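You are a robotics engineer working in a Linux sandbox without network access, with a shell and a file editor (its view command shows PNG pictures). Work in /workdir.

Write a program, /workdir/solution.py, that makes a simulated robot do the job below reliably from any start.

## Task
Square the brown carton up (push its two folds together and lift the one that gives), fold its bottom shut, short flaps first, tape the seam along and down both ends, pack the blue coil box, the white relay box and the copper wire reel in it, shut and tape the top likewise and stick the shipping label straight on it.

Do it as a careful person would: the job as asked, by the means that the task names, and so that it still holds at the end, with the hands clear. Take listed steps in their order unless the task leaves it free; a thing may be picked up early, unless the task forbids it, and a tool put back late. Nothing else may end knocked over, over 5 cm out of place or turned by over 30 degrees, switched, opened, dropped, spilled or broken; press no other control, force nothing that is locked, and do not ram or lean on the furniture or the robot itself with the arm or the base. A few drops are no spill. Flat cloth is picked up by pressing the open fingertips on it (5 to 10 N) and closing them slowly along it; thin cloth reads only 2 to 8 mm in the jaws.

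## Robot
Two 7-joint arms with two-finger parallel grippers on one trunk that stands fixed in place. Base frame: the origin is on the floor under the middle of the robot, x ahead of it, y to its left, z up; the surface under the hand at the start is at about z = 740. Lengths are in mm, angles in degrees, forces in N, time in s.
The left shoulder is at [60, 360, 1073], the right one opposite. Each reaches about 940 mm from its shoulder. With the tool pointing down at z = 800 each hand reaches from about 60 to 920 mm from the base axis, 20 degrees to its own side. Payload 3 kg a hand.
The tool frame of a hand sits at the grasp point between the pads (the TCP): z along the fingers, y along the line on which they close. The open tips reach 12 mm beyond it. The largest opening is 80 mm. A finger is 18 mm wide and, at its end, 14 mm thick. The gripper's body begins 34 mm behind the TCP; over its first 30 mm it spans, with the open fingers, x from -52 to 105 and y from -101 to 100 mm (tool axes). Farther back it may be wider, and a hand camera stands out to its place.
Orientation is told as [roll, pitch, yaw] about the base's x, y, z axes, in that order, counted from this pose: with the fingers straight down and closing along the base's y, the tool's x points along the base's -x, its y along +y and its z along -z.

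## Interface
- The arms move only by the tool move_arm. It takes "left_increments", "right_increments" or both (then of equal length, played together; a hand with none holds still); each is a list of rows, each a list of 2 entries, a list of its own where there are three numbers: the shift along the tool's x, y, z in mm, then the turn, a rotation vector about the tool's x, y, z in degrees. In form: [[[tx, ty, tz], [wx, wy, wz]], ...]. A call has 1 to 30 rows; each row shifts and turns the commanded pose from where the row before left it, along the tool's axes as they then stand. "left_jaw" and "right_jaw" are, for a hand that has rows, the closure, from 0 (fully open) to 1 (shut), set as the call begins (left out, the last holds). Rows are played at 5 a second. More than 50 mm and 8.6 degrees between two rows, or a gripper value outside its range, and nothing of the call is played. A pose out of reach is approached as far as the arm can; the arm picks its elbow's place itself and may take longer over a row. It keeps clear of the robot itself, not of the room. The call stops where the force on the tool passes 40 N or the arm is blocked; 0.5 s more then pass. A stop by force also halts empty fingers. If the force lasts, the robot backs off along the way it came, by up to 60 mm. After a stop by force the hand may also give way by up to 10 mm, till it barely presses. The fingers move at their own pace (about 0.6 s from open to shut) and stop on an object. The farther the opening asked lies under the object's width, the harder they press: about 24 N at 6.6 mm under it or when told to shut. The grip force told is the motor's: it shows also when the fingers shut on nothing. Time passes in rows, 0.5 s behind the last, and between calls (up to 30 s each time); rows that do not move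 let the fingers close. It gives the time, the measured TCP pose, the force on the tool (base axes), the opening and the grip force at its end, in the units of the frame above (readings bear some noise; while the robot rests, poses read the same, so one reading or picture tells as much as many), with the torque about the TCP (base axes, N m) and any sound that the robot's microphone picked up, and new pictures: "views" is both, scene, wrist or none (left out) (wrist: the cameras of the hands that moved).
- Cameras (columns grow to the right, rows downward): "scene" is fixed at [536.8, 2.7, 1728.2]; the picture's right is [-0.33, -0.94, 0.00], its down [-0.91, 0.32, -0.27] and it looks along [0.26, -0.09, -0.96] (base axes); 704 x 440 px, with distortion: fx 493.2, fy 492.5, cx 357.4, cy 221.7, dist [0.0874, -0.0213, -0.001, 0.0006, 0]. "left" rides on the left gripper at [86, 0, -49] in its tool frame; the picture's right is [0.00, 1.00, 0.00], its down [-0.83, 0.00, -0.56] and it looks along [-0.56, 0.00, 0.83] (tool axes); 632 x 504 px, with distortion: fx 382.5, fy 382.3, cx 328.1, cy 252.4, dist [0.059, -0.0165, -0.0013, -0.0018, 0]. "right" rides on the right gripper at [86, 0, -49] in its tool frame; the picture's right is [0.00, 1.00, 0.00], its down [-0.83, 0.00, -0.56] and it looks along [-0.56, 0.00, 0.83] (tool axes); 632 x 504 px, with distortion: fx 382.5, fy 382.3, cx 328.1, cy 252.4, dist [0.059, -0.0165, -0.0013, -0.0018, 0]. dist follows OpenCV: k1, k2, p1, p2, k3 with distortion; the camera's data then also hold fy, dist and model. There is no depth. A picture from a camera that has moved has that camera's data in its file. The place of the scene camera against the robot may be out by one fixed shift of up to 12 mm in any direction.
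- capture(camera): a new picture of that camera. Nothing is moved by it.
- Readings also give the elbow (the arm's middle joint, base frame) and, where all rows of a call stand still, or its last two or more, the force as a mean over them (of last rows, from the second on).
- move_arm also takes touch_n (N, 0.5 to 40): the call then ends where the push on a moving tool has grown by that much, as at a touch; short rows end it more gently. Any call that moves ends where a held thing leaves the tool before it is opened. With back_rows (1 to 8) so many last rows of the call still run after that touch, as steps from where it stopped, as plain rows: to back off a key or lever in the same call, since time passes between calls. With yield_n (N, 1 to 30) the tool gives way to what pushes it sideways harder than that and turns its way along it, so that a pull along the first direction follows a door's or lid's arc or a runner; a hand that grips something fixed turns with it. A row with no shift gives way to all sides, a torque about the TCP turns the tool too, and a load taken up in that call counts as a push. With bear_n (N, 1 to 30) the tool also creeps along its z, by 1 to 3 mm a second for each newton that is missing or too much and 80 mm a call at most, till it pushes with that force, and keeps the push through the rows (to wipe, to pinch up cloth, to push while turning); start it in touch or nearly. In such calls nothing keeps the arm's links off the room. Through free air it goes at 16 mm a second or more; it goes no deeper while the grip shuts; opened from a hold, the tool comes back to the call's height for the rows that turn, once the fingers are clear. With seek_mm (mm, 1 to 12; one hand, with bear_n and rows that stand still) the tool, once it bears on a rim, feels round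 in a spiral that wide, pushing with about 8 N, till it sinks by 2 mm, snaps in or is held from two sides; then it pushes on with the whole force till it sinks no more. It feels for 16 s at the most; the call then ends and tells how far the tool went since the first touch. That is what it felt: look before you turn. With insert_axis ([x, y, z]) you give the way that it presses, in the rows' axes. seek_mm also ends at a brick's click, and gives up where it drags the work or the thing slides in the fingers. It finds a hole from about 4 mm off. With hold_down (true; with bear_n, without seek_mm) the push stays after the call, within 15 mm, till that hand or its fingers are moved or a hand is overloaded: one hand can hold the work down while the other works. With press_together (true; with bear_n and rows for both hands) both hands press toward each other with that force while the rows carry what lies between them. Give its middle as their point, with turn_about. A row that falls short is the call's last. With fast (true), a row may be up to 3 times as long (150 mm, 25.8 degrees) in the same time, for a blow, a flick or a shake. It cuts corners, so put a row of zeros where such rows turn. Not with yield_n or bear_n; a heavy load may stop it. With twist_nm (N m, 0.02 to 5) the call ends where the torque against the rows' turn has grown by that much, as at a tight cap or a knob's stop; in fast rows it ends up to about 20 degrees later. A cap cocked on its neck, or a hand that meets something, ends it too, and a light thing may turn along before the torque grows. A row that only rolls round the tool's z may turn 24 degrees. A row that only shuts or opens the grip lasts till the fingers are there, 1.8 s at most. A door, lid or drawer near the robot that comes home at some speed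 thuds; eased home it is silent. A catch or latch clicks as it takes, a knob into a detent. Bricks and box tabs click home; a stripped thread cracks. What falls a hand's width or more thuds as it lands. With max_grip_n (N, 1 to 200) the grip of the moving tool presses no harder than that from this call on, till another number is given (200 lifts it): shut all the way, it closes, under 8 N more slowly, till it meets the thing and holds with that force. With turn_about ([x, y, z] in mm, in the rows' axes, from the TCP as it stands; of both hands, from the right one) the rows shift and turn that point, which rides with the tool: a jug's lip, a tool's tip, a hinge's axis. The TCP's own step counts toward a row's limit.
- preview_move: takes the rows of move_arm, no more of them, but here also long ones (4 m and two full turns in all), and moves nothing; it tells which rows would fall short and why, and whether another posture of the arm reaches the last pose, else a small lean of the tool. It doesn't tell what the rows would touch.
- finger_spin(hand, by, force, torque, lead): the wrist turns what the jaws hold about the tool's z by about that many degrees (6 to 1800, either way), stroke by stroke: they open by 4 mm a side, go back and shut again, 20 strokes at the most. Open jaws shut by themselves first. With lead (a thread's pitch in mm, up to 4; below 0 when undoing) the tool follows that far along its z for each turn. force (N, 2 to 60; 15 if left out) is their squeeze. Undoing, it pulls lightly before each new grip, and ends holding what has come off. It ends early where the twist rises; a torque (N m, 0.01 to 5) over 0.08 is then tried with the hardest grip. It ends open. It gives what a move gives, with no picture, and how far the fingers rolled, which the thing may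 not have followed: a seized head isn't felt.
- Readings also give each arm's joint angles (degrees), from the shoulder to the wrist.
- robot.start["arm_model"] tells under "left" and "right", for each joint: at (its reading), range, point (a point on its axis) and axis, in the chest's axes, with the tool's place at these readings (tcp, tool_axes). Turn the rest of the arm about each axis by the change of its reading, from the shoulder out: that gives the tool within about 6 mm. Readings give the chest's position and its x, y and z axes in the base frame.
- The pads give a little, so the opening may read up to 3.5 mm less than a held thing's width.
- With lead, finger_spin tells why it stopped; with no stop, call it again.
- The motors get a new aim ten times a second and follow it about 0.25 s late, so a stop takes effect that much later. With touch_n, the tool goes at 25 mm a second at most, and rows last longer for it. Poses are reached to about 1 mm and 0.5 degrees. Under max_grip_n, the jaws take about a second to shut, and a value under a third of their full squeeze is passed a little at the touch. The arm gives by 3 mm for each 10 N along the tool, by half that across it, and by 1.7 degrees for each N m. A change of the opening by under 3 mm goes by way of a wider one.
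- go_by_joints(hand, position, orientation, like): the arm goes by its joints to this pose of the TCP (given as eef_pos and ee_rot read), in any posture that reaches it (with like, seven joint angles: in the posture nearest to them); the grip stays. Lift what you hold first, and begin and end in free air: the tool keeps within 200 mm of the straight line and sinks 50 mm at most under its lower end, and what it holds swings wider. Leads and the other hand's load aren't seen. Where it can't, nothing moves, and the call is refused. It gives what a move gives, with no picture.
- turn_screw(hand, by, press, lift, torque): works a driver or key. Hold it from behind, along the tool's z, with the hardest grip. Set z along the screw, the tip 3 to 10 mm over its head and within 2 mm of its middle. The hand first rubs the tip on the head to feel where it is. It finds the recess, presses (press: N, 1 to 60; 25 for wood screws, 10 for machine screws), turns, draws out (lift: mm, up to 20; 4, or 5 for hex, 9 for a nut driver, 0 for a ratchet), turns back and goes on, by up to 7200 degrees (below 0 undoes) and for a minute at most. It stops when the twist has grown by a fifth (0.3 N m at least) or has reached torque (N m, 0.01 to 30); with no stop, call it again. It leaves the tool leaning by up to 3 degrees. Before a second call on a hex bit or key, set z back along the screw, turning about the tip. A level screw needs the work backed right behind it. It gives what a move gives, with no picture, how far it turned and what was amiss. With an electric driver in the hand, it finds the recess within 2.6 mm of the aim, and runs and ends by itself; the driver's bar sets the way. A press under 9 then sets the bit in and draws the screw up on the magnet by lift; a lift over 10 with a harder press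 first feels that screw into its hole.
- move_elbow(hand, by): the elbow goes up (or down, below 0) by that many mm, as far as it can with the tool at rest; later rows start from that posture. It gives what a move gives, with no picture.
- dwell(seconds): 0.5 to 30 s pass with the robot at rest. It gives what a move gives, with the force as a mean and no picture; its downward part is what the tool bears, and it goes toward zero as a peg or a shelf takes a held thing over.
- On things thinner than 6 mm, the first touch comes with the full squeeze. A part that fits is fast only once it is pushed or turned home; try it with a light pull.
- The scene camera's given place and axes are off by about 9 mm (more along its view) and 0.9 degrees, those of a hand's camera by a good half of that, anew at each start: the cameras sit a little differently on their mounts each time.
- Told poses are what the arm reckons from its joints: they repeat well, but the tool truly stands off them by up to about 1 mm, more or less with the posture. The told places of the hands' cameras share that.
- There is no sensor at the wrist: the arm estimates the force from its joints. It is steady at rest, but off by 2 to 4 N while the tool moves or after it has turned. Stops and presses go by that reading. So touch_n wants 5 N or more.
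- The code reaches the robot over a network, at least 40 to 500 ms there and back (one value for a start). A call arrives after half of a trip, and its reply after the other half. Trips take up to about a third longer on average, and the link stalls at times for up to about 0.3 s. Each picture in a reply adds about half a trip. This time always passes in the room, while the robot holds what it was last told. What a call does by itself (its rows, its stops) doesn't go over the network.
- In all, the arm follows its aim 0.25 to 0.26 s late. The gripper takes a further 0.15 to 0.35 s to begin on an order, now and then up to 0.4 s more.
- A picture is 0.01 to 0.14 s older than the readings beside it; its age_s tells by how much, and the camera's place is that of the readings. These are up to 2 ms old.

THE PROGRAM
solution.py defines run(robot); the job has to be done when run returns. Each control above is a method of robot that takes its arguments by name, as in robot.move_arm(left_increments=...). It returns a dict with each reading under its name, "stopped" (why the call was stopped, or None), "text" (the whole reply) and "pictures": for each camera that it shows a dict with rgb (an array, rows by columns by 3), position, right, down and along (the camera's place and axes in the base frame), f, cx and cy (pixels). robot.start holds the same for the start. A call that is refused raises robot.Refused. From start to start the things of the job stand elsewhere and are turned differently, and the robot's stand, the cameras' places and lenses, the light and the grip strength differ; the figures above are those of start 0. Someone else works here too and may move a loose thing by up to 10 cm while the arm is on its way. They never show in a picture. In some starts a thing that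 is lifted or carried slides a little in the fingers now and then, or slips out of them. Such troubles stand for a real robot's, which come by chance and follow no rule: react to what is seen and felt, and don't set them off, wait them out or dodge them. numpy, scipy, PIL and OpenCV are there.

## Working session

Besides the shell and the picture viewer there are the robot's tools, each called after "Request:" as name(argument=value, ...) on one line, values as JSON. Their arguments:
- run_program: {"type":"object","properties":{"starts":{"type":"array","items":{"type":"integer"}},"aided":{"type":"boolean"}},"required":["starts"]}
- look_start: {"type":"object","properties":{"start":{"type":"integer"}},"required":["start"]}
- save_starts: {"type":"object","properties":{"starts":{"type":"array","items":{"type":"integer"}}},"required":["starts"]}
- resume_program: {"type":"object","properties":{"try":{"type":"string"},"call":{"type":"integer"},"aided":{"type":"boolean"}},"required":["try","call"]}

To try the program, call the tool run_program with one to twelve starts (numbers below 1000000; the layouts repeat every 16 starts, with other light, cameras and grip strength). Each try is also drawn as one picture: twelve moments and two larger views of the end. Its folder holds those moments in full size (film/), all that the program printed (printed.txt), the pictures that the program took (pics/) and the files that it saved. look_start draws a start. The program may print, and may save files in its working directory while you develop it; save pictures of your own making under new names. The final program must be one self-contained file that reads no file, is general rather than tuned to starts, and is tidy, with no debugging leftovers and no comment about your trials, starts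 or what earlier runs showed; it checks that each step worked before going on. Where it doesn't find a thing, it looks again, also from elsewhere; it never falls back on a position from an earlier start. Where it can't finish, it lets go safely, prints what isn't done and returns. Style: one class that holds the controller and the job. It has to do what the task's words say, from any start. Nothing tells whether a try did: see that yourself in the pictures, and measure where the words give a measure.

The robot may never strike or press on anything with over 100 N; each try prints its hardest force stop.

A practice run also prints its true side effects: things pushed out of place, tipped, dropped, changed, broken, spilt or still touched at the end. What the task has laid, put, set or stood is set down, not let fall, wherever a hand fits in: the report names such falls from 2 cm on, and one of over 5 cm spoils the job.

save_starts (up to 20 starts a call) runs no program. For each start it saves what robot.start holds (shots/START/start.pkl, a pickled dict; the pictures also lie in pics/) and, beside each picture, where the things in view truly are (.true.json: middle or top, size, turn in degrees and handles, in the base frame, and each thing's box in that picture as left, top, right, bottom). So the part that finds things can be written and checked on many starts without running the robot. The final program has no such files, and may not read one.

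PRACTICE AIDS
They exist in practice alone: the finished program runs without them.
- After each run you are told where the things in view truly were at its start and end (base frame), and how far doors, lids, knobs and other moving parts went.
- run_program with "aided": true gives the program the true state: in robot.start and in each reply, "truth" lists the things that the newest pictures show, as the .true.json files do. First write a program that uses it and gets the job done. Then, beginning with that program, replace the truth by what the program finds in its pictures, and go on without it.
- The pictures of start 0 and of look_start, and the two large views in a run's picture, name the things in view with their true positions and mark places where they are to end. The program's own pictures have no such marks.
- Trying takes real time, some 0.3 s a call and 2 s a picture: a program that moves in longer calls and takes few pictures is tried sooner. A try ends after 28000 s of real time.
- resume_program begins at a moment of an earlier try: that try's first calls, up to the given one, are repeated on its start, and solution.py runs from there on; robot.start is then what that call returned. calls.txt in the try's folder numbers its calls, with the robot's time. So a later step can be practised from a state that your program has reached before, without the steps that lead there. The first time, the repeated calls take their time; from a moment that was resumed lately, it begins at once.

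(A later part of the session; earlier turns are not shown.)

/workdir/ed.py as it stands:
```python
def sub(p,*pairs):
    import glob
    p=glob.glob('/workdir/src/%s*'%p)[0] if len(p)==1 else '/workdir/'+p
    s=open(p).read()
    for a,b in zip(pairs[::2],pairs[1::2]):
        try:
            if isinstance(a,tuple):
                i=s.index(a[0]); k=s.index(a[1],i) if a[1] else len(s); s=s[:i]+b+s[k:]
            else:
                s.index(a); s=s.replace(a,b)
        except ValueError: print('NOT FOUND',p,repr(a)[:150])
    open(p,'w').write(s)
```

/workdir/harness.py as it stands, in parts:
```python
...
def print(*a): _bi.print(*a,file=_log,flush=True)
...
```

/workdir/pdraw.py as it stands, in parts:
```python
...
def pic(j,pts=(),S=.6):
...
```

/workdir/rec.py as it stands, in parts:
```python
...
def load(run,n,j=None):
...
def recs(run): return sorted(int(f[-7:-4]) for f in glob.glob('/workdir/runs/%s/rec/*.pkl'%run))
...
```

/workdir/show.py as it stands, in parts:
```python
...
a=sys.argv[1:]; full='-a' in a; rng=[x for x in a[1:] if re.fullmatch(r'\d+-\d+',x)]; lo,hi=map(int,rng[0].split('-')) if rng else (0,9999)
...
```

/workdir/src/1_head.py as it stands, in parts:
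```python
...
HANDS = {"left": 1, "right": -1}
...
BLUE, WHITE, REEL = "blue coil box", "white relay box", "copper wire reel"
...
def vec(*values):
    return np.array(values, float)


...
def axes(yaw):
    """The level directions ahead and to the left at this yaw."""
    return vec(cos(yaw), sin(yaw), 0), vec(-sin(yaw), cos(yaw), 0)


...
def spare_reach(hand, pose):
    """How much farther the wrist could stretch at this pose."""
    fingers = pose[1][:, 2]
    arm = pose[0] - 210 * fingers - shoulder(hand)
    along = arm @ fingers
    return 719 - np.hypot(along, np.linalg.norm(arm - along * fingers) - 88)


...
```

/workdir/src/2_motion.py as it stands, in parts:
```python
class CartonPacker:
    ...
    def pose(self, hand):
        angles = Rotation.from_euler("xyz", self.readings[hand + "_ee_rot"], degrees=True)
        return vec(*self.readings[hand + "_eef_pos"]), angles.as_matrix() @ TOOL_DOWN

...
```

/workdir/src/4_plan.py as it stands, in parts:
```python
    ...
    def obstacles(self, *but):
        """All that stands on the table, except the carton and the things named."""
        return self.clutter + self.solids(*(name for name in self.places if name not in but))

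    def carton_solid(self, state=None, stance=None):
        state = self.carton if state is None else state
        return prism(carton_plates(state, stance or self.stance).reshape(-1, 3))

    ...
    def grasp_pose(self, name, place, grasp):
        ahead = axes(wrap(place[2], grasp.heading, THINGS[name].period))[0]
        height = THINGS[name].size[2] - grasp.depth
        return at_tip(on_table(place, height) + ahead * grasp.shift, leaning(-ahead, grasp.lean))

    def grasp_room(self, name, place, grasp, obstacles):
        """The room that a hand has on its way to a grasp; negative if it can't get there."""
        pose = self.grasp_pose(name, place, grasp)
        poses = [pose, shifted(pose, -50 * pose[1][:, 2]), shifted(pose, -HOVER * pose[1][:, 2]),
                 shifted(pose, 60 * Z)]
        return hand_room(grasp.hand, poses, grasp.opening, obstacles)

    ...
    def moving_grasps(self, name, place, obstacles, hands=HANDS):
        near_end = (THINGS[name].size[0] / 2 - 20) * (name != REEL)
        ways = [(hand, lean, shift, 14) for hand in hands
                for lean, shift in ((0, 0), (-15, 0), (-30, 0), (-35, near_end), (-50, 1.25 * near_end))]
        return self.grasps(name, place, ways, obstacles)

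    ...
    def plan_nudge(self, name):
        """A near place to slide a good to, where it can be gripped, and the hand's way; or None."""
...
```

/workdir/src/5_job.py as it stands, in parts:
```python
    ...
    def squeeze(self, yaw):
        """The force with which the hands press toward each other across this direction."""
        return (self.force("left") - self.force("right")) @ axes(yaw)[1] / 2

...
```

```bash
cd /workdir && cat show.py | head -30; ./show.py 060_start18 -a 44-86 | cut -c1-190; ./show.py 060_start18 -a 146-155 | cut -c1-190
```

```text
#!/usr/bin/env python3
# show.py RUNGLOB [-a] [from-to] : condensed log
import sys,re,glob
a=sys.argv[1:]; full='-a' in a; rng=[x for x in a[1:] if re.fullmatch(r'\d+-\d+',x)]; lo,hi=map(int,rng[0].split('-')) if rng else (0,9999)
for d in sorted(glob.glob('/workdir/runs/'+a[0]+'*' if '_' not in a[0] else '/workdir/runs/'+a[0])):
    print('---',d.split('/')[-1]); n=0; prev=''
    for l in open(d+'/log.txt'):
        l=l.rstrip(); m=re.match(r' *(\d+) +([\d.]+) (\S+)',l)
        if m: n=int(m[1])
        if not lo<=n<=hi: continue
        if m:
            e=[float(x) for x in re.findall(r' e([\d.]+)',l)]; F=[abs(int(x)) for f in re.findall(r'F\[([^\]]*)\]',l) for x in f.split()]
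            if not(full or 'STOP' in l or re.search(r'LIM(?!5=-1[56]|7=-20[0-5])',l) or max(F+[0])>30 or re.search('thud|snap|crack',l)): continue
            l=l.replace(m[3],'>'.join(m[3].split('>')[-2:]))
        elif l.startswith('      !'): l='%d'%n+l
        elif l.startswith('      ') and not full:
            if n<10 and 'site' not in l and 'None' not in l.split('err')[0]: continue
            e=re.search(r'err \[([^\]]*)\]',l); sh=re.search(r'sh([\d.]+)',l)
            if '-v' not in a and (e and max(abs(float(x)) for x in e[1].split())<3 or 'err None' in l or 'err  ' in l or 'inhand' in l) and (not sh or float(sh[1])>.68) and 'None err' not in l: continue
            l='%d '%n+l
        l=re.sub(r' +',' ',l).replace('[ ','[').replace(' ]',']').replace('. ',' ').replace('.]',']')
        for x,y in((' coil box',''),(' relay box',''),('copper wire ',''),('shipping ',''),("['left']",'L'),("['right']",'R'),("['scene']",'S'),('carton ','')): l=l.replace(x,y)
        if l.startswith('Not done'): l=l[:60]
        print(l[:230])
--- 060_start18
 44 156.1 square_up>overfold r[678 -305 899] e3.2 F[-2 1 4] w49.7
 45 157.7 square_up>overfold r[682 -333 996] e1.2 F[2 1 -1] w49.7
 46 160.5 square_up>view_l[608 81 1102] e0.6 F[-4 -6 3] w56.4 r[607 -321 1100] e1.3 F[2 1 -1] w49.7 PIC
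 lying srl [660 -181 8 78 0 0 0 0] sc0.93 sh0.94 err [0.5 0.6 -0] bbf=0 btf=0 fbf=0 ftf=0 lbf=0 ltf=0 lw=78 rbf=0 rtf=0
== 3 stand it up call 46 t 160.5 cpu 28
 lying srl [660 -181 8 78 0 0 0 0] sc0.93 sh0.94 err [0.5 0.6 -0] bbf=0 btf=0 fbf=0 ftf=0 lbf=0 ltf=0 lw=78 rbf=0 rtf=0
 47 168.0 stand_up>tumble l[624 -61 857] e1.2 F[-2 -8 4] w44.3 LIM5=157 r[666 -353 856] e1.9 F[4 3 -1] w43.7 LIM7=-204
 48 169.4 stand_up>tumble l[625 -74 857] e1.8 F[-2 -7 6] w44.3 LIM5=157 r[664 -341 857] e1.4 F[2 2 -2] w43.7 LIM7=-204
 49 171.6 stand_up>tumble l[627 -80 858] e5.2 F[-5 0 7] w44.3 LIM5=156 r[663 -333 857] e4.9 F[5 -3 0] w44.0 LIM7=-204
Turning the carton: the isn't between the hands
 50 173.2 stand_up>tumble l[627 -61 858] e1.4 F[-3 -10 6] w44.3 LIM5=156 r[663 -353 857] e1.6 F[3 2 -3] w43.7 LIM7=-204
 51 174.9 stand_up>tumble l[628 -34 988] e1.4 F[-4 -8 3] w44.3 r[663 -379 987] e0.9 F[3 1 -1] w43.7
 52 177.8 tumble>view_l[606 82 1102] e1.7 F[-4 -7 4] w44.3 r[607 -320 1100] e1.2 F[2 3 0] w43.7 PIC
 54 183.7 tumble>view_l[608 81 1100] e1.0 F[-3 -6 3] w44.3 r[607 -320 1100] e1.1 F[2 2 -2] w43.7 PIC
 bottom up srl [629 -107 -104 82 -27 -74 58 91] sc0.47 sh0.13 err [37 68 124.5 -21.8] bbf=0 btf=0 fbf=0 ftf=0 lbf=0 ltf=0 lw=84 rbf=0 rtf=0
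 lying srl [664 -202 8 85 0 0 0 0] sc0.88 sh0.94 err [0.6 1 0.2] bbf=0 btf=0 fbf=0 ftf=0 lbf=0 ltf=0 lw=84 rbf=0 rtf=0
FAILED stand it up the hasn't turned
 58 188.8 let_go>rise l[608 81 1121] e0.8 F[-3 -7 4] w44.3
 59 190.0 let_go>rise r[608 -321 1120] e1.0 F[4 1 -2] w43.7
 60 191.3 square_up>view_l[608 81 1101] e0.6 F[-3 -7 4] w44.3 r[608 -321 1100] e1.2 F[3 1 -1] w43.7 PIC
 lying srl [663 -202 8 85 0 0 0 0] sc0.93 sh0.94 err [0.3 1.2 0.1] bbf=0 btf=0 fbf=0 ftf=0 lbf=0 ltf=0 lw=84 rbf=0 rtf=0
 61 198.3 stand_up>tumble l[628 -68 856] e1.8 F[-3 -8 5] w44.3 LIM5=157 r[669 -360 856] e1.3 F[2 3 -2] w43.7 LIM7=-204
 62 199.7 stand_up>tumble l[629 -80 856] e1.7 F[-2 -7 5] w44.3 LIM5=157 r[666 -348 856] e1.3 F[4 1 -1] w43.7 LIM7=-204
 63 201.8 stand_up>tumble l[631 -88 856] e4.9 F[-4 0 6] w44.3 LIM5=156 r[665 -341 857] e5.2 F[5 -3 -3] w43.7 LIM7=-204
Turning the carton: the isn't between the hands
 64 203.4 stand_up>tumble l[631 -68 857] e1.5 F[-3 -9 6] w44.3 LIM5=157 r[665 -361 856] e2.1 F[4 4 -3] w43.7 LIM7=-204
 65 205.2 stand_up>tumble l[630 -41 986] e1.4 F[-2 -8 3] w44.3 r[666 -387 986] e1.3 F[4 3 -2] w43.7
 66 208.1 tumble>view_l[607 82 1101] e0.9 F[-4 -6 2] w44.3 r[607 -320 1100] e1.3 F[3 0 -2] w43.7 PIC
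 68 214.1 tumble>view_l[607 81 1102] e0.5 F[-3 -6 4] w44.3 r[607 -321 1100] e0.9 F[2 1 -2] w43.7 PIC
 bottom up srl [616 -95 -96 84 -30 -77 76 90] sc0.46 sh0.15 err [25.8 102.1 124.5 -13.9] bbf=0 btf=0 fbf=0 ftf=0 lbf=0 ltf=0 lw=84 rbf=0 rtf=0
 lying srl [665 -212 8 85 0 0 0 0] sc0.93 sh0.94 err [-0.2 1.2 -0.1] bbf=0 btf=0 fbf=0 ftf=0 lbf=0 ltf=0 lw=84 rbf=0 rtf=0
FAILED stand it up the hasn't turned
 72 219.1 let_go>rise l[608 81 1121] e0.4 F[-3 -6 3] w44.3
 73 220.3 let_go>rise r[607 -321 1120] e1.3 F[2 1 -2] w43.7
 74 221.7 square_up>view_l[607 81 1102] e0.3 F[-4 -6 3] w44.3 r[607 -321 1100] e0.9 F[3 2 0] w43.7 PIC
 lying srl [665 -212 8 85 0 0 0 0] sc0.94 sh0.94 err [-0.2 1.2 -0.1] bbf=0 btf=0 fbf=0 ftf=0 lbf=0 ltf=0 lw=84 rbf=0 rtf=0
 75 228.7 stand_up>tumble l[630 -80 858] e1.3 F[-3 -7 6] w44.3 LIM5=157 r[669 -370 856] e1.1 F[4 3 -2] w43.7 LIM7=-204
 76 230.0 stand_up>tumble l[632 -92 858] e1.2 F[-3 -7 5] w44.3 LIM5=157 r[667 -358 856] e1.2 F[4 3 -3] w43.7 LIM7=-204
 77 232.2 stand_up>tumble l[634 -98 858] e4.4 F[-6 1 7] w44.3 LIM5=156 r[666 -352 857] e6.0 F[7 -6 -3] w43.7 LIM7=-204
 78 238.8 stand_up>tumble l[701 -42 896] e5.4 F[-3 2 6] w44.3 r[698 -298 894] e5.1 F[1 -8 -2] w43.7
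 79 240.6 stand_up>tumble l[701 -42 884] e5.2 F[-3 1 6] w44.6 r[698 -298 884] e5.3 F[2 -6 0] w43.7
 80 242.2 stand_up>tumble l[699 -24 883] e1.1 F[-5 -7 7] w44.3 r[697 -318 881] e2.1 F[3 3 -2] w43.7
 81 244.0 stand_up>tumble l[698 4 1013] e0.7 F[-4 -6 5] w44.3 r[698 -344 1012] e1.5 F[2 1 -2] w43.7
 82 246.6 tumble>view_l[607 82 1101] e0.8 F[-3 -7 4] w44.3 r[606 -321 1100] e1.1 F[2 1 -2] w43.7 PIC
 85 254.5 tumble>view_l[607 81 1102] e0.3 F[-4 -5 5] w44.3 r[608 -321 1101] e0.6 F[4 3 -2] w43.7 PIC
 bottom up srl [660 -169 -89 89 2 1 0 1] sc0.83 sh0.96 err [0.5 2.2 0.5 0.5] bbf=0 btf=0 fbf=0 ftf=0 lbf=0 ltf=0 lw=89 rbf=0 rtf=0
== 4 shut and tape the bottom call 85 t 254.5 cpu 33
 bottom up srl [660 -169 -89 89 2 1 0 1] sc0.84 sh0.96 err [0.5 2.2 0.5 0.5] bbf=0 btf=0 fbf=0 ftf=0 lbf=0 ltf=0 lw=89 rbf=0 rtf=0
 bottom up srl [660 -169 -89 89 2 1 0 1] sc0.84 sh0.96 err [0.5 2.2 0.5 0.5] bbf=0 btf=0 fbf=0 ftf=0 lbf=0 ltf=0 lw=89 rbf=0 rtf=0
 bottom up srl [660 -169 -89 89 2 1 0 1] sc0.84 sh0.96 err [0.5 2.2 0.5 0.5] bbf=0 btf=0 fbf=0 ftf=0 lbf=0 ltf=0 lw=89 rbf=0 rtf=0
 86 262.2 open_out>align r[585 -170 975] e1.7 F[-2 -2 0] w55.6
--- 060_start18
146 459.1 taped>rise l[575 -44 1050] e0.6 F[-1 -6 4] w40.0 r[803 -225 1050] e1.0 F[3 4 -2] w59.9
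== 5 turn it over call 146 t 459.1 cpu 38
147 461.7 turn_over>view_l[608 81 1101] e0.3 F[-3 -7 4] w40.0 r[606 -323 1100] e2.2 F[3 3 -3] w59.9 PIC
 bottom up srl [707 -128 -28 88 84 82 84 84] sc0.88 sh0.86 err [-0.2 2 0.5 -0.7] bbf=90 btf=1 fbf=90 ftf=0 lbf=90 ltf=0 lw=87 rbf=90 rtf=0
148 466.3 turn_over>tumble l[741 -20 885] e1.2 F[-2 -9 6] w44.0 r[636 -218 884] e1.4 F[2 2 -2] w44.0
149 467.6 turn_over>tumble l[735 -30 884] e1.0 F[-2 -8 7] w44.0 r[641 -207 884] e1.3 F[3 2 0] w44.0
150 469.8 turn_over>tumble l[732 -36 885] e5.6 F[0 -4 6] w44.0 r[645 -202 883] e5.3 F[-2 -3 0] w44.0
Turning the carton: the isn't between the hands
151 471.4 turn_over>tumble l[730 -18 885] e1.7 F[-4 -10 8] w44.0 r[646 -221 883] e2.1 F[2 2 -2] w44.0
152 473.1 turn_over>tumble l[730 10 1014] e0.9 F[-3 -8 6] w44.0 r[646 -249 1013] e2.7 F[2 3 -2] w44.0
153 476.2 tumble>view_l[608 82 1102] e1.2 F[-2 -7 4] w44.0 r[607 -323 1100] e2.2 F[1 1 -2] w44.0 PIC
 bottom up srl [707 -127 -27 88 83 81 84 84] sc0.69 sh0.86 err [0.1 1.6 0.5 -0.8] bbf=90 btf=1 fbf=90 ftf=0 lbf=90 ltf=0 lw=87 rbf=90 rtf=0
153 476.2 turn_over>tumble l[608 82 1102] e286.8 F[-2 -7 4] w44.0 r[607 -323 1100] e241.4 F[1 1 -2] w44.0
FAILED turn it over move_arm was refused: row 13 steps farther than a row can; nothing moved
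```

```bash
cd /workdir && ./show.py 060_start17 -a 20-36 | cut -c1-170; cat > /tmp/a.py <<'E'
from pdraw import *
n=recs('060_start17')[-2]; j=load('060_start17',n); print(j.places,j.carton,j.site)
ob=j.obstacles(REEL)+[j.carton_solid()]
print([(g.hand,g.lean,g.heading) for g in j.moving_grasps(REEL,j.places[REEL],ob)])
print(j.plan_nudge(REEL))
for hand in HANDS:
  for lean in(-30,-50,-60,-70):
    print(hand,lean,max(spare_reach(hand,j.grasp_pose(REEL,j.places[REEL],NS(heading=h,depth=14,shift=0,lean=lean))) for h in range(0,360,15)))
cv2.imwrite('pics/a.png',pic(j,S=1))
E
./py /tmp/a.py
```

```text
--- 060_start17
 20 73.8 set_down>rise l[679 -15 875] e0.9 F[0 -1 0] w50.3
 21 77.7 shift>set_down l[629 360 800] e1.0 F[1 1 0] w50.3
 22 79.3 shift>set_down l[630 360 775] e1.1 F[-2 0 0] w50.3
 23 81.0 set_down>grip l[630 360 775] e1.1 F[-1 0 0] w74.5
 24 82.2 shift>set_down l[630 360 890] e0.5 F[-1 1 -1] w74.5 PIC
 spot blue L [629.4 361.1 30] sc0.77 sh0.94 err [0.4 1.1 0]
 25 83.3 shift>rise l[629 360 961] e1.3 F[0 -1 0] w74.5
 26 86.5 shift>pick l[778 -5 890] e1.0 F[0 1 1] w72.2 PIC
 spot reel L [812.8 -4.7 -0] sc0.90 sh0.84 err [1.8 1.3 -0]
 27 87.8 shift>pick l[798 -3 822] e1.8 F[0 -1 0] w72.2 PIC
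 spot reel L [847.5 -13.2 -0] sc0.88 sh0.78 err [-2.5 2.8 -0]
Trying to make room: the reel has moved
 28 89.4 let_go>rise l[797 -5 1000] e0.8 F[0 1 -1] w72.2
 29 90.2 let_go>rise r[370 -542 1050] e2.1 F[0 0 1] w80.0
 site [682 -155 8] room 39 spare 29 table (array([552., -860]), array([1020., 448])) clutter 6
 32 97.9 shift>pick l[753 -38 847] e1.0 F[4 1 0] w72.2 PIC
 spot reel L [900.6 -27.7 -0] sc0.80 sh0.91 err [-0.4 0.3 -0]
Trying to make room: the reel has moved
 33 99.5 let_go>rise l[753 -38 1000] e0.4 F[5 2 -1] w72.2
 34 100.3 let_go>rise r[370 -540 1070] e0.4 F[0 1 0] w80.0
 site [682 -155 8] room 39 spare 29 table (array([552., -860]), array([1020., 448])) clutter 6
Trying to make room: there is no room to arrange the goods
 36 131.8 let_go>rise l[753 -39 1020] e0.5 F[3 1 -1] w72.2
{'shipping label': array([824.4, 174.6, -18.1]), 'tape gun': array([ 727.5, -592. ,   -9.3]), 'blue coil box': array([629.4, 361.1,  30. ]), 'white relay box': array([659.5, 270. ,  30.2]), 'copper wire reel': array([847.5, -13.2,  -0. ])} [ 727.5 -207.2    0.8    2.     0.    -0.    -0.     0. ] [ 682. -155.    8.]
[('left', -35, 180), ('left', -50, 195), ('left', -30, 165), ('left', -50, 180), ('left', -35, 165), ('right', -30, 195), ('right', -30, 210), ('left', -50, 165), ('right', -30, 180), ('right', -35, 180), ('right', -35, 195), ('right', -35, 210), ('right', -35, 165), ('right', -50, 180), ('right', -50, 195), ('right', -50, 210), ('right', -50, 165)]
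None
left -30 16.4208960512085
left -50 33.960931299431536
left -60 33.93957945663237
left -70 33.734279760658865
right -30 26.952028894779573
right -50 44.361506168268875
right -60 44.35975550102478
right -70 44.33649382193812
```

```bash
cd /workdir && for f in runs/0{58,59,60}_start*/log.txt; do grep "pop_open " $f | sed -n 5p | sed -E 's/.*pop_open//' ; done | cut -c1-120 | head -30
```

```text
 l[641 -58 754] e3.1 F[-2  8  0] w55.8 r[ 738 -411  832] e6.0 F[  6 -17   0] w56.1  
 l[646 -52 754] e3.7 F[ 0  7 -1] w55.7 r[ 694 -415  831] e4.8 F[ -2 -10   3] w56.0  
 l[608 -98 753] e3.2 F[-3 10  6] w56.3 r[ 665 -460  831] e6.5 F[ 0 -6  3] w55.9  
 l[666   7 753] e5.2 F[-7  6  3] w55.9 r[ 714 -357  831] e4.8 F[-1 -9  1] w56.2  
 l[620 -20 754] e5.2 F[ 0 10  0] w55.8 r[ 622 -387  830] e4.1 F[ 1 -9  3] w56.1  
 l[615 -70 754] e4.3 F[-6 11  3] w56.2 r[ 711 -424  833] e5.8 F[  1 -14   3] w56.2  
 l[594 108 753] e4.0 F[-4 12  4] w55.9 r[ 693 -244  833] e5.5 F[  2 -12   2] w56.0  
 l[661  55 755] e3.9 F[-5 10  3] w56.1 r[ 715 -307  832] e4.6 F[ 2 -9  3] w56.1  
 l[659   8 753] e4.6 F[-3 12  7] w55.8 r[ 704 -356  830] e4.2 F[-2 -7 -1] w56.2  
 l[655 -36 753] e3.9 F[-1 10  1] w55.9 r[ 704 -398  832] e4.3 F[ 3 -7  3] w55.9  
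 l[670 -70 753] e3.5 F[-3 11  3] w56.7 r[ 716 -433  832] e5.4 F[ 1 -9  3] w56.1  
 l[670 -38 753] e4.3 F[0 7 1] w56.5 r[ 718 -401  831] e4.4 F[ 0 -6  2] w56.0  
 l[652 -47 753] e3.0 F[-2  7  3] w55.8 r[ 747 -400  831] e5.5 F[ 5 -7  6] w55.8  
 l[657 -42 754] e5.4 F[-3 11  2] w56.6 r[ 698 -406  831] e4.9 F[ 1 -7 -3] w56.2  
 l[615 -55 753] e3.5 F[-2  9  1] w55.9 r[ 706 -409  832] e5.3 F[  3 -10   0] w56.0  
 l[647 -69 753] e4.4 F[-4  8  1] w56.5 r[ 694 -432  832] e6.4 F[ 4 -9  2] w56.1  
 l[646 -54 752] e4.5 F[-6  2  6] w56.4 r[ 695 -416  831] e5.6 F[ 0 -9  4] w55.9  
 l[671 -40 754] e4.1 F[-3 12  2] w56.5 r[ 718 -402  832] e5.6 F[ 2 -9  5] w56.0  
 l[654 -46 753] e4.0 F[-3 10  2] w55.6 r[ 750 -399  833] e5.9 F[ 1 -9  3] w56.1  
 l[606 -96 753] e4.6 F[-1 10  1] w55.9 r[ 663 -458  833] e6.1 F[ 2 -9  4] w55.9  
 l[650 -68 752] e4.7 F[-3 11  1] w55.6 r[ 698 -430  832] e5.2 F[  2 -12   5] w55.9  
 l[663   8 754] e5.1 F[-3  5  7] w55.8 r[ 715 -356  831] e4.5 F[ 3 -7  1] w56.1  
 l[592 110 753] e4.5 F[-1 10  3] w55.8 r[ 691 -244  831] e5.3 F[  1 -10   2] w56.0  
 l[641 -58 753] e2.8 F[ 0 12  5] w56.6 r[ 739 -410  833] e6.7 F[ 5 -7  2] w55.9  
 l[682  23 754] e4.3 F[ 2 12  4] w55.8 r[ 717 -342  831] e5.0 F[  2 -10   3] w56.1  
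 l[622 -21 755] e4.4 F[0 9 3] w56.4 r[ 625 -387  831] e4.6 F[ -1 -11   0] w55.9  
 l[649 -44 753] e3.0 F[0 9 0] w55.9 r[ 695 -408  832] e6.4 F[  1 -10   1] w56.2  
```

```bash
cd /workdir && cat > /tmp/e.py <<'E'
from ed import sub
sub('5',('    def squeeze(self, yaw):','    def pop_open'),'''    def squeeze(self, yaw):
        """By how many mm the hands give way across this direction: about their force in N."""
        return sum(side * (self.pose(hand)[0] - self.aim[hand][0]) @ axes(yaw)[1] for hand, side in HANDS.items())

''',
'''        except RuntimeError as trouble:
            print(f"Turning the carton: {trouble}")
        apart''','''        except RuntimeError as trouble:
            stance = None
            print(f"Turning the carton: {trouble}")
        apart''')
E
cat > /tmp/a.py <<'E'
from pdraw import *
n=recs('060_start17')[-2]; j=load('060_start17',n); j.places[REEL]=vec(900.6,-27.7,0)
ob=j.obstacles(REEL)+[j.carton_solid()]
print([(g.hand,g.lean,g.heading) for g in j.moving_grasps(REEL,j.places[REEL],ob)])
print(j.plan_nudge(REEL))
for hand in HANDS:
  for lean in(-30,-50,-60,-70):
    G=[NS(hand=hand,opening=72,heading=h,depth=14,shift=0,lean=lean) for h in range(0,360,15)]
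    print(hand,lean,[(g.heading,round(spare_reach(hand,j.grasp_pose(REEL,j.places[REEL],g))),round(j.grasp_room(REEL,j.places[REEL],g,ob))) for g in G if spare_reach(hand,j.grasp_pose(REEL,j.places[REEL],g))>-20])
cv2.imwrite('pics/a.png',pic(j,S=1))
E
./py /tmp/a.py
```

```text
[]
None
left -30 []
left -50 [(135, -19, -1), (150, -17, -1), (165, -17, -1)]
left -60 [(135, -17, -1), (165, -20, -1), (180, -18, -1)]
left -70 [(135, -18, -1), (180, -18, -1)]
right -30 [(195, -15, -1), (210, -16, -1)]
right -50 [(165, -9, -1), (180, 1, -1), (195, 3, -1), (210, 3, -1), (225, 0, -1), (240, -11, -1)]
right -60 [(165, -5, -1), (180, 3, -1), (195, 0, -1), (210, 0, -1), (225, 3, -1), (240, -7, -1)]
right -70 [(165, -5, -1), (180, 3, -1), (195, -8, -1), (210, -6, -1), (225, 3, -1), (240, -7, -1)]
```

View /workdir/pics/a.png

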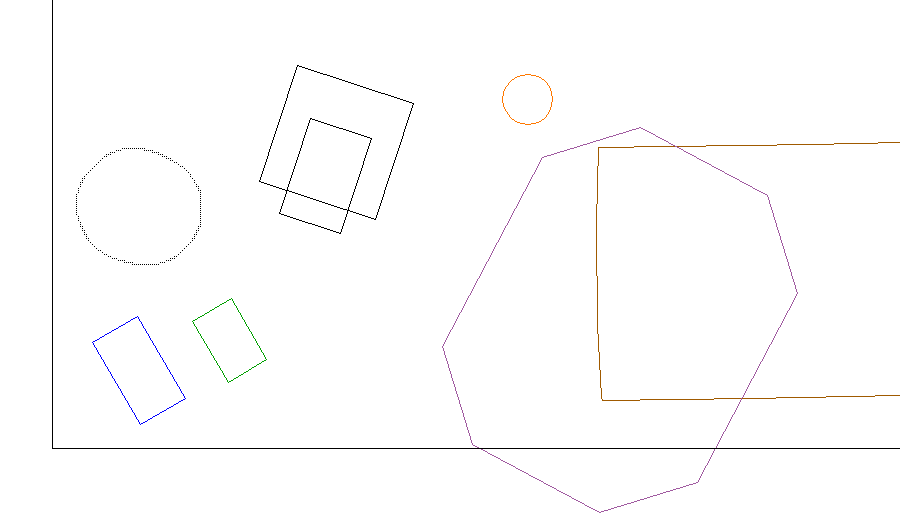

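```bash
cd /workdir && ./show.py 060_start24 -a 245-316 | cut -c1-170 | grep -v "^ upright"; ./show.py 060_start22 -a 255-275 | cut -c1-170 | grep -v "^ upright"
```

```text
--- 060_start24
245 699.7 seal>shut l[603 -84 859] e11.0 F[-5 -1 17] w44.0 LIM6=-25
246 702.4 seal>shut r[607 -322 1102] e0.8 F[0 2 -1] w40.2 PIC
247 705.6 seal>take_gun r[560 -500 1050] e0.5 F[1 2 0] w40.2
248 708.1 take_gun>pick r[707 -602 884] e0.7 F[0 -1 0] w60.2 PIC
 spot tape gun R [708.5 -603.3 13.1] sc0.83 sh0.77 err [2 -0.2 0.1]
249 710.6 take_gun>pick r[710 -603 815] e1.7 F[-2 2 0] w60.2
250 713.1 take_gun>pick r[710 -603 769] e1.2 F[3 0 -1] w60.2
251 715.2 pick>grip r[710 -603 770] e1.6 F[2 0 1] w21.9
252 717.9 take_gun>rise r[710 -604 970] e1.1 F[0 0 -5] w21.9 T0.08 el1299
253 724.6 seal>take_gun r[834 -224 1045] e1.8 F[2 -5 -1] w21.9 T-0.27 el1274 PIC
253 !inhand tape gun [-156.1 0.7 -43] [-63.8 -6.5 -21.3]
253 !fit [0 0 0 3 0] 0.00
253 !fit [-9 0 0 3 0] 0.00
253 !fit [-18 0 0 3 0] 0.00
FAILED shut and tape the top the gun doesn't sit well in the jaws
257 727.4 let_go>rise l[604 -83 1001] e1.5 F[-3 -3 0] w44.0
258 729.4 let_go>put_gun_back r[738 -207 1111] e413.0 F[2 -4 3] w0.0 STOP stopped in row 7 (right hand): the held thing left the tool; the commanded pose is now the measu
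Taking the right hand away: stopped in row 7 (right hand): the held thing left the tool; the commanded pose is now the measured one
261 740.5 find>park l[368 538 1031] e2.8 F[-2 -2 1] w44.0 r[369 -540 1032] e2.4 F[3 -1 -2] w0.0 PIC
 spot tape gun S None err None None
262 745.0 fetch_gun>find l[560 200 1059] e1.1 F[-2 -2 2] w44.0 PIC
 spot tape gun L None err None None
263 748.9 find>park l[370 541 1030] e1.4 F[-2 -2 1] w44.0 PIC
264 751.9 fetch_gun>find r[559 -481 1061] e1.5 F[1 -1 0] w0.0 PIC
 spot tape gun R None err None None
265 755.3 find>park r[369 -541 1032] e2.7 F[4 -1 -1] w0.0 PIC
266 758.4 fetch_gun>find r[560 -199 1059] e1.4 F[1 -1 -1] w0.0 PIC
 spot tape gun R None err None None
267 762.3 find>park r[369 -539 1030] e1.0 F[3 -2 -2] w0.0 PIC
268 765.0 fetch_gun>find l[560 320 1060] e0.6 F[-6 -5 1] w44.0 PIC
 spot tape gun L None err None None
269 768.7 find>park l[370 541 1030] e1.1 F[-3 -2 1] w44.0 PIC
270 771.2 fetch_gun>find r[560 -559 1060] e0.8 F[1 -2 -1] w0.0 PIC
 spot tape gun R None err None None
271 774.4 find>park r[370 -539 1030] e0.7 F[2 -1 -2] w0.0 PIC
FAILED shut and tape the top the tape gun isn't seen
275 776.7 let_go>rise l[370 541 1052] e1.7 F[-2 -3 0] w44.0
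276 778.9 let_go>grip r[370 -540 1030] e0.7 F[1 0 -1] w40.0
277 779.8 let_go>rise r[370 -540 1050] e0.6 F[1 -2 -2] w40.0
280 795.6 taped>view_l[609 82 1100] e1.8 F[-6 -5 1] w44.0 r[607 -319 1102] e1.8 F[1 0 0] w40.0 PIC
282 799.0 taped>view_l[608 81 1102] e0.5 F[-6 -5 1] w44.0 r[607 -319 1101] e1.7 F[2 0 -2] w40.0 PIC
282 !tape 0.00
283 802.6 shut>fold_right_flap r[672 -160 894] e1.8 F[2 -1 0] w40.0
284 804.5 shut>fold_right_flap r[676 -154 860] e4.1 F[0 0 8] w40.0
285 807.2 seal>shut l[612 -59 899] e0.9 F[-4 -5 1] w44.0
286 809.7 seal>shut l[600 -80 859] e10.8 F[-5 -2 18] w44.0
287 813.0 seal>shut r[607 -319 1102] e2.3 F[2 0 -1] w40.0 PIC
288 816.2 seal>take_gun r[561 -498 1050] e2.3 F[1 -1 -1] w40.0
289 819.5 take_gun>pick r[710 -602 885] e2.7 F[2 -1 -1] w59.9 PIC
 spot tape gun R None err None [965.9 -352.1 128]
290 821.3 look_again>rise r[710 -601 1000] e0.6 F[2 -1 -2] w59.9
291 824.1 find>park r[369 -540 1030] e0.8 F[2 -3 -1] w59.9 PIC
 spot tape gun S None err None [965.9 -352.1 128]
292 827.2 look_again>find r[561 -480 1060] e0.9 F[0 -2 0] w59.9 PIC
 spot tape gun R None err None [965.9 -352.1 128]
293 830.2 find>park r[370 -540 1030] e0.4 F[3 -1 0] w59.9 PIC
294 833.3 look_again>find r[560 -199 1060] e0.8 F[2 -2 -1] w59.9 PIC
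 spot tape gun R None err None [965.9 -352.1 128]
295 837.4 find>park r[370 -541 1030] e0.8 F[2 -1 -1] w59.9 PIC
296 839.9 look_again>find r[560 -560 1060] e0.4 F[1 0 -1] w59.9 PIC
 spot tape gun R [969.7 -290.5 -169.4] sc0.30 sh0.46 err [3.8 61.5 62.6]
297 843.4 find>park r[370 -541 1030] e0.7 F[2 -2 0] w59.9 PIC
FAILED shut and tape the top the tape gun isn't where it was
301 846.2 let_go>rise l[600 -78 1001] e1.1 F[-3 -5 1] w44.0
302 847.1 let_go>rise r[370 -541 1050] e0.9 F[2 0 -2] w59.9
304 851.9 taped>view_l[607 82 1101] e0.8 F[-6 -6 2] w44.0 r[607 -321 1101] e0.5 F[2 0 -3] w59.9 PIC
306 855.9 taped>view_l[608 80 1101] e0.8 F[-7 -5 2] w44.0 r[607 -321 1101] e0.5 F[3 2 -1] w59.9 PIC
306 !tape 0.00
307 859.6 shut>fold_right_flap r[674 -162 894] e1.1 F[2 -1 0] w40.0
308 861.5 shut>fold_right_flap r[677 -155 860] e3.5 F[1 3 6] w40.0
309 864.0 seal>shut l[612 -60 898] e0.8 F[-4 -4 2] w44.0
310 866.6 seal>shut l[600 -78 859] e10.6 F[-7 -1 21] w44.0
311 869.8 seal>shut r[607 -321 1101] e0.3 F[2 0 -3] w40.0 PIC
312 873.9 seal>take_gun r[560 -500 1050] e0.6 F[2 0 0] w40.0
312 873.9 take_gun>pick r[560 -500 1050] e489.1 F[2 0 0] w40.0 PIC
FAILED shut and tape the top move_arm was refused: row 29 steps farther than a row can; nothing moved
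--- 060_start22
255 737.0 roll_tape>roll r[495 -9 955] e1.4 F[-4 4 -2] w22.6 T0.73 el1365 snap
256 739.8 seal>roll_tape r[429 -26 1064] e2.3 F[0 1 -3] w22.1 T0.30 el1394
257 742.3 seal>roll_tape l[607 82 1102] e1.1 F[-3 -4 1] w40.1
259 749.9 seal>put_gun_back r[748 -520 1016] e93.4 F[1 0 2] w0.0 STOP stopped in row 3 (right hand): the held thing left the tool; the commanded pose is now the measured
FAILED shut and tape the top stopped in row 3 (right hand): the held thing left the tool; the commanded pose is now the measured one
263 751.1 let_go>rise l[608 82 1123] e2.0 F[-2 -4 2] w40.1
264 752.9 let_go>grip r[748 -520 1016] e0.1 F[0 1 2] w40.1
265 753.6 let_go>rise r[747 -520 1035] e0.3 F[2 0 1] w40.1
267 760.2 find>park l[371 542 1030] e2.1 F[-2 -3 2] w40.1 r[370 -540 1031] e0.9 F[0 1 -1] w40.1 PIC
 spot tape gun S [696.3 -439.4 -40.9] sc0.79 sh0.86 err None
268 764.2 shift>pick r[696 -439 892] e0.7 F[1 0 -1] w43.9 PIC
 spot tape gun R [695.8 -444.1 -40.3] sc0.84 sh0.74 err [0.1 -3.4 -0.3]
269 766.4 shift>pick r[695 -444 822] e1.3 F[0 2 0] w43.9
270 768.7 shift>pick r[695 -443 776] e1.4 F[1 -2 2] w43.9
271 770.5 pick>grip r[695 -443 776] e1.6 F[1 -2 3] w22.1
272 771.6 set_down>rise r[695 -444 821] e1.2 F[2 -3 -4] w22.1 T-0.01 el1279
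273 774.6 shift>set_down r[752 -612 800] e2.1 F[2 0 -3] w21.8 T-0.14 el1194
274 776.1 shift>set_down r[752 -611 777] e1.4 F[-2 0 -4] w21.8 T0.07 el1179
275 777.9 set_down>grip r[752 -611 776] e1.6 F[-2 1 -1] w44.9 T0.10 el1179
```

```bash
cd /workdir && ./py rec.py 060_start24 3 0.8 253:r 261:s 266:r 270:r 264:r 246:r; grep -h "inhand tape" runs/0{58,59,60}_start*/log.txt | cut -c1-80 | sort | uniq | awk '{printf "%s | ", $0} END {print ""}' | sed 's/!inhand tape gun//g; s/  */ /g'
```

```text
 [-156.1 0.7 -43. ] [-63.8 -6.5 -21.3] | [-32.4 17.2 2.5] [61.5 -0.3 0.4] | [-32.7 16.9 2. ] [61. 0.1 1. ] | [-32.9 17.1 0.3] [60.7 0.5 -0.4] | [-33.1 17.1 0.3] [59.7 -0.1 0.6] | [-33.1 17.3 1.7] [59.6 -0. 1.2] | [-33.1 17.5 2.5] [60.6 -0. 1.9] | [-33.6 17.3 0.2] [59. 0.3 0. ] | [-33.9 16.7 1.8] [58.8 -0.5 1.9] | [-34. 17. -0.8] [59.6 0.4 0.1] | [-34. 17.4 0.4] [58.8 0.2 -0.2] | [-34.1 18. 1.6] [59.6 0.1 1.1] | [-34.2 17.1 1. ] [59.4 -0.1 0.4] | [-34.4 17. 0.7] [58.4 -0.4 0.4] | [-34.5 17.7 0.4] [59.3 -0.3 0.3] | [-34.5 17.8 1. ] [59.4 -0.5 0.5] | [-34.7 17.3 0.3] [59. 0.2 -0.9] | [-34.7 17.3 1.2] [58.2 -0.2 0.8] | [-34.7 17.9 -0.5] [59. 0.9 -0.4] | [-34.8 17.1 0.9] [58.9 0.1 0. ] | [-34.8 17.3 0.5] [58.9 0.6 0.6] | [-34.8 17.5 1.3] [58.8 0.4 1.1] | [-34.8 17.8 -0.7] [58.8 0.4 -0.9] | [-34.9 16.7 0.5] [58.9 -0.3 0.3] | [-35.1 16.5 1.1] [58.7 -0.5 0.1] | [-35.2 17.1 0.2] [57.5 0.8 0.3] | [-35.3 17.3 0. ] [58.4 0.1 0.5] | [-35.8 16.8 -1.1] [57.7 -0.1 -0.8] | [-35.9 17.1 -0.9] [57.7 0.2 -0.8] | [-35.9 18.1 0.9] [56.9 -0.3 1. ] | [-36. 17.8 1. ] [56.7 0.4 0.4] | [-36.1 16.6 0.5] [57.4 -0.6 0.4] | [-36.1 16.6 -0. ] [57.6 -0.6 0.3] | [-36.1 16.8 1.6] [57.5 -0.1 1.3] | [-36.1 17.3 0.1] [57.5 -0.2 0.1] | [-36.1 17.9 -1.4] [57.6 0.7 -1.2] | [-36.2 17.4 -0.2] [57.4 -0.3 0.8] | [-36.3 17.3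 0.5] [57.3 -0.2 0.2] | [-36.4 16.5 0.7] [57.1 -0.1 0.6] | [-36.5 16.3 0.5] [57. -0.4 -0.1] | [-36.5 17.3 0.2] [56.1 -0.3 -2.5] | [-36.6 17. 0.1] [56.9 -0.3 -0.3] | [-36.6 17.2 1. ] [57.1 0.1 -1.1] | [-36.8 17.5 7.8] [ 53.7 0.5 -16.2] | [-37. 18.4 0.6] [56.7 0.3 0.7] | [-37.3 17.4 0.8] [56.3 0. -0.1] | [-37.4 17.7 -0.5] [56.2 0.3 -0.5] | [-38. 18. 0.9] [55.7 0.6 -5.1] | [-38.5 18. 1.9] [54.1 1.1 -8.1] | [-38.6 17.8 -2.3] [55. 0.7 -3.4] | [-40.1 16.1 2.5] [53. -0.8 -8. ] | 
```

View /workdir/pics/a.png

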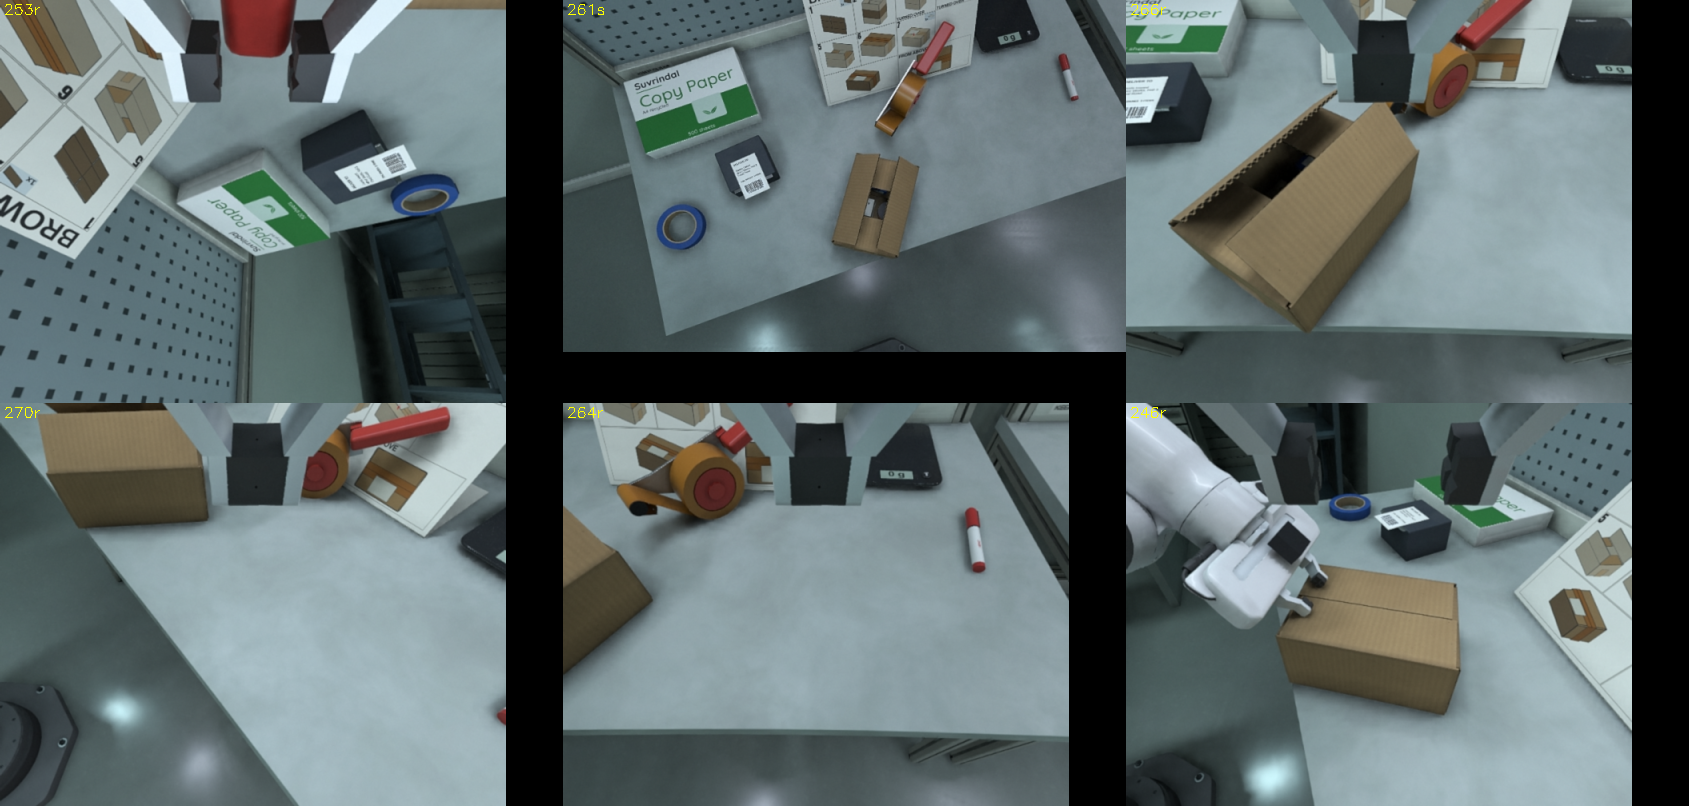

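```bash
cd /workdir && for f in runs/0{58,59,60}_start*/log.txt; do echo -n "$(dirname $f | cut -d/ -f2) "; grep "spot tape gun \['right'\] \[" $f | sed -E 's/.*\] (\[[^]]*\]) sc.*/\1/' | tr '\n' ' '; echo; done | sed 's/  */ /g' | cut -c1-150; sed -n 250,262p runs/060_start22/calls.txt | cut -c1-150; ls exp* 2>/dev/null | head -20
```

```text
058_start13 [ 815.6 -577. 10.3] 
058_start2 [ 771.6 -637.8 5.5] 
058_start6 [ 749.3 -609. 17.2] [ 752.2 -609.2 17. ] 
058_start9 [ 720.9 -521. -8.3] [ 722.7 -521.6 -8.2] 
059_start0 [ 731.8 -514.5 9.5] [ 734.2 -514.3 9. ] [ 737.5 -513.4 8.7] 
059_start1 [ 728.7 -593.7 -8.9] [ 732.8 -597.2 -9.4] 
059_start10 
059_start11 [ 766. -473.3 11.9] [ 766.6 -473.8 11.9] [ 769.3 -473.8 12.1] 
059_start12 [ 791. -489. 1.4] [ 949. -262. 108.7] 
059_start14 [ 765.9 -548.3 -6.3] [ 768. -551.2 -6.8] [ 766.8 -553.2 -7.3] [ 768.8 -553.9 -8.1] 
059_start15 [ 724.4 -610. 4.7] [ 724.2 -611.9 4.2] 
059_start3 [ 732.6 -614. 9.6] 
059_start4 [ 732.8 -664.6 9.7] 
059_start5 [ 730.7 -673.7 11.5] [ 730.1 -676.4 11.4] [ 732.4 -676.2 11.3] 
059_start7 [ 732.2 -564.4 9.7] [ 735.1 -566.5 9.2] 
059_start8 [ 705. -602.2 13.3] 
060_start17 
060_start18 [ 772.3 -636.6 5.7] 
060_start19 [ 733. -615.1 9.6] [ 734.5 -616. 9. ] 
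060_start20 [ 732.9 -665.4 9.8] [ 735.4 -666.4 9.6] 
060_start22 [ 750.6 -609.7 17.4] [ 753.3 -611.4 17.6] [ 695.8 -444.1 -40.3] [ 752.4 -612. 17.8] 
060_start24 [ 706. -602.1 13.2] [ 708.5 -603.3 13.1] [ 969.7 -290.5 -169.4] 
060_start25 [ 721.4 -519.3 -8.5] [ 725.4 -519.2 -8.6] 
060_start26 [ 744.8 -426.5 32.7] [ 747.4 -426. 33.5] 
060_start29 [ 816.5 -577.2 10.2] [ 816.8 -579.5 10. ] 
060_start44 [ 789.7 -487.6 1.1] [ 792.3 -488.8 1.1] 
060_start48 [ 732.3 -514.1 9.8] [ 735. -515.2 9.6] 
060_start53 [ 730.6 -673.4 11.6] [ 735.2 -674.3 11.6] 
250 726.2 s move_arm
251 728.0 s move_arm
252 729.9 s move_arm
253 731.7 s move_arm
254 735.0 s move_arm
255 737.0 s move_arm
256 739.8 s move_arm
257 742.3 s move_arm
258 748.9 s move_arm
259 749.9 s move_arm
260 750.0 s capture
261 750.1 s capture
262 750.3 s capture
exp1.py
exp2.py
exp3.py
expbase.py
```

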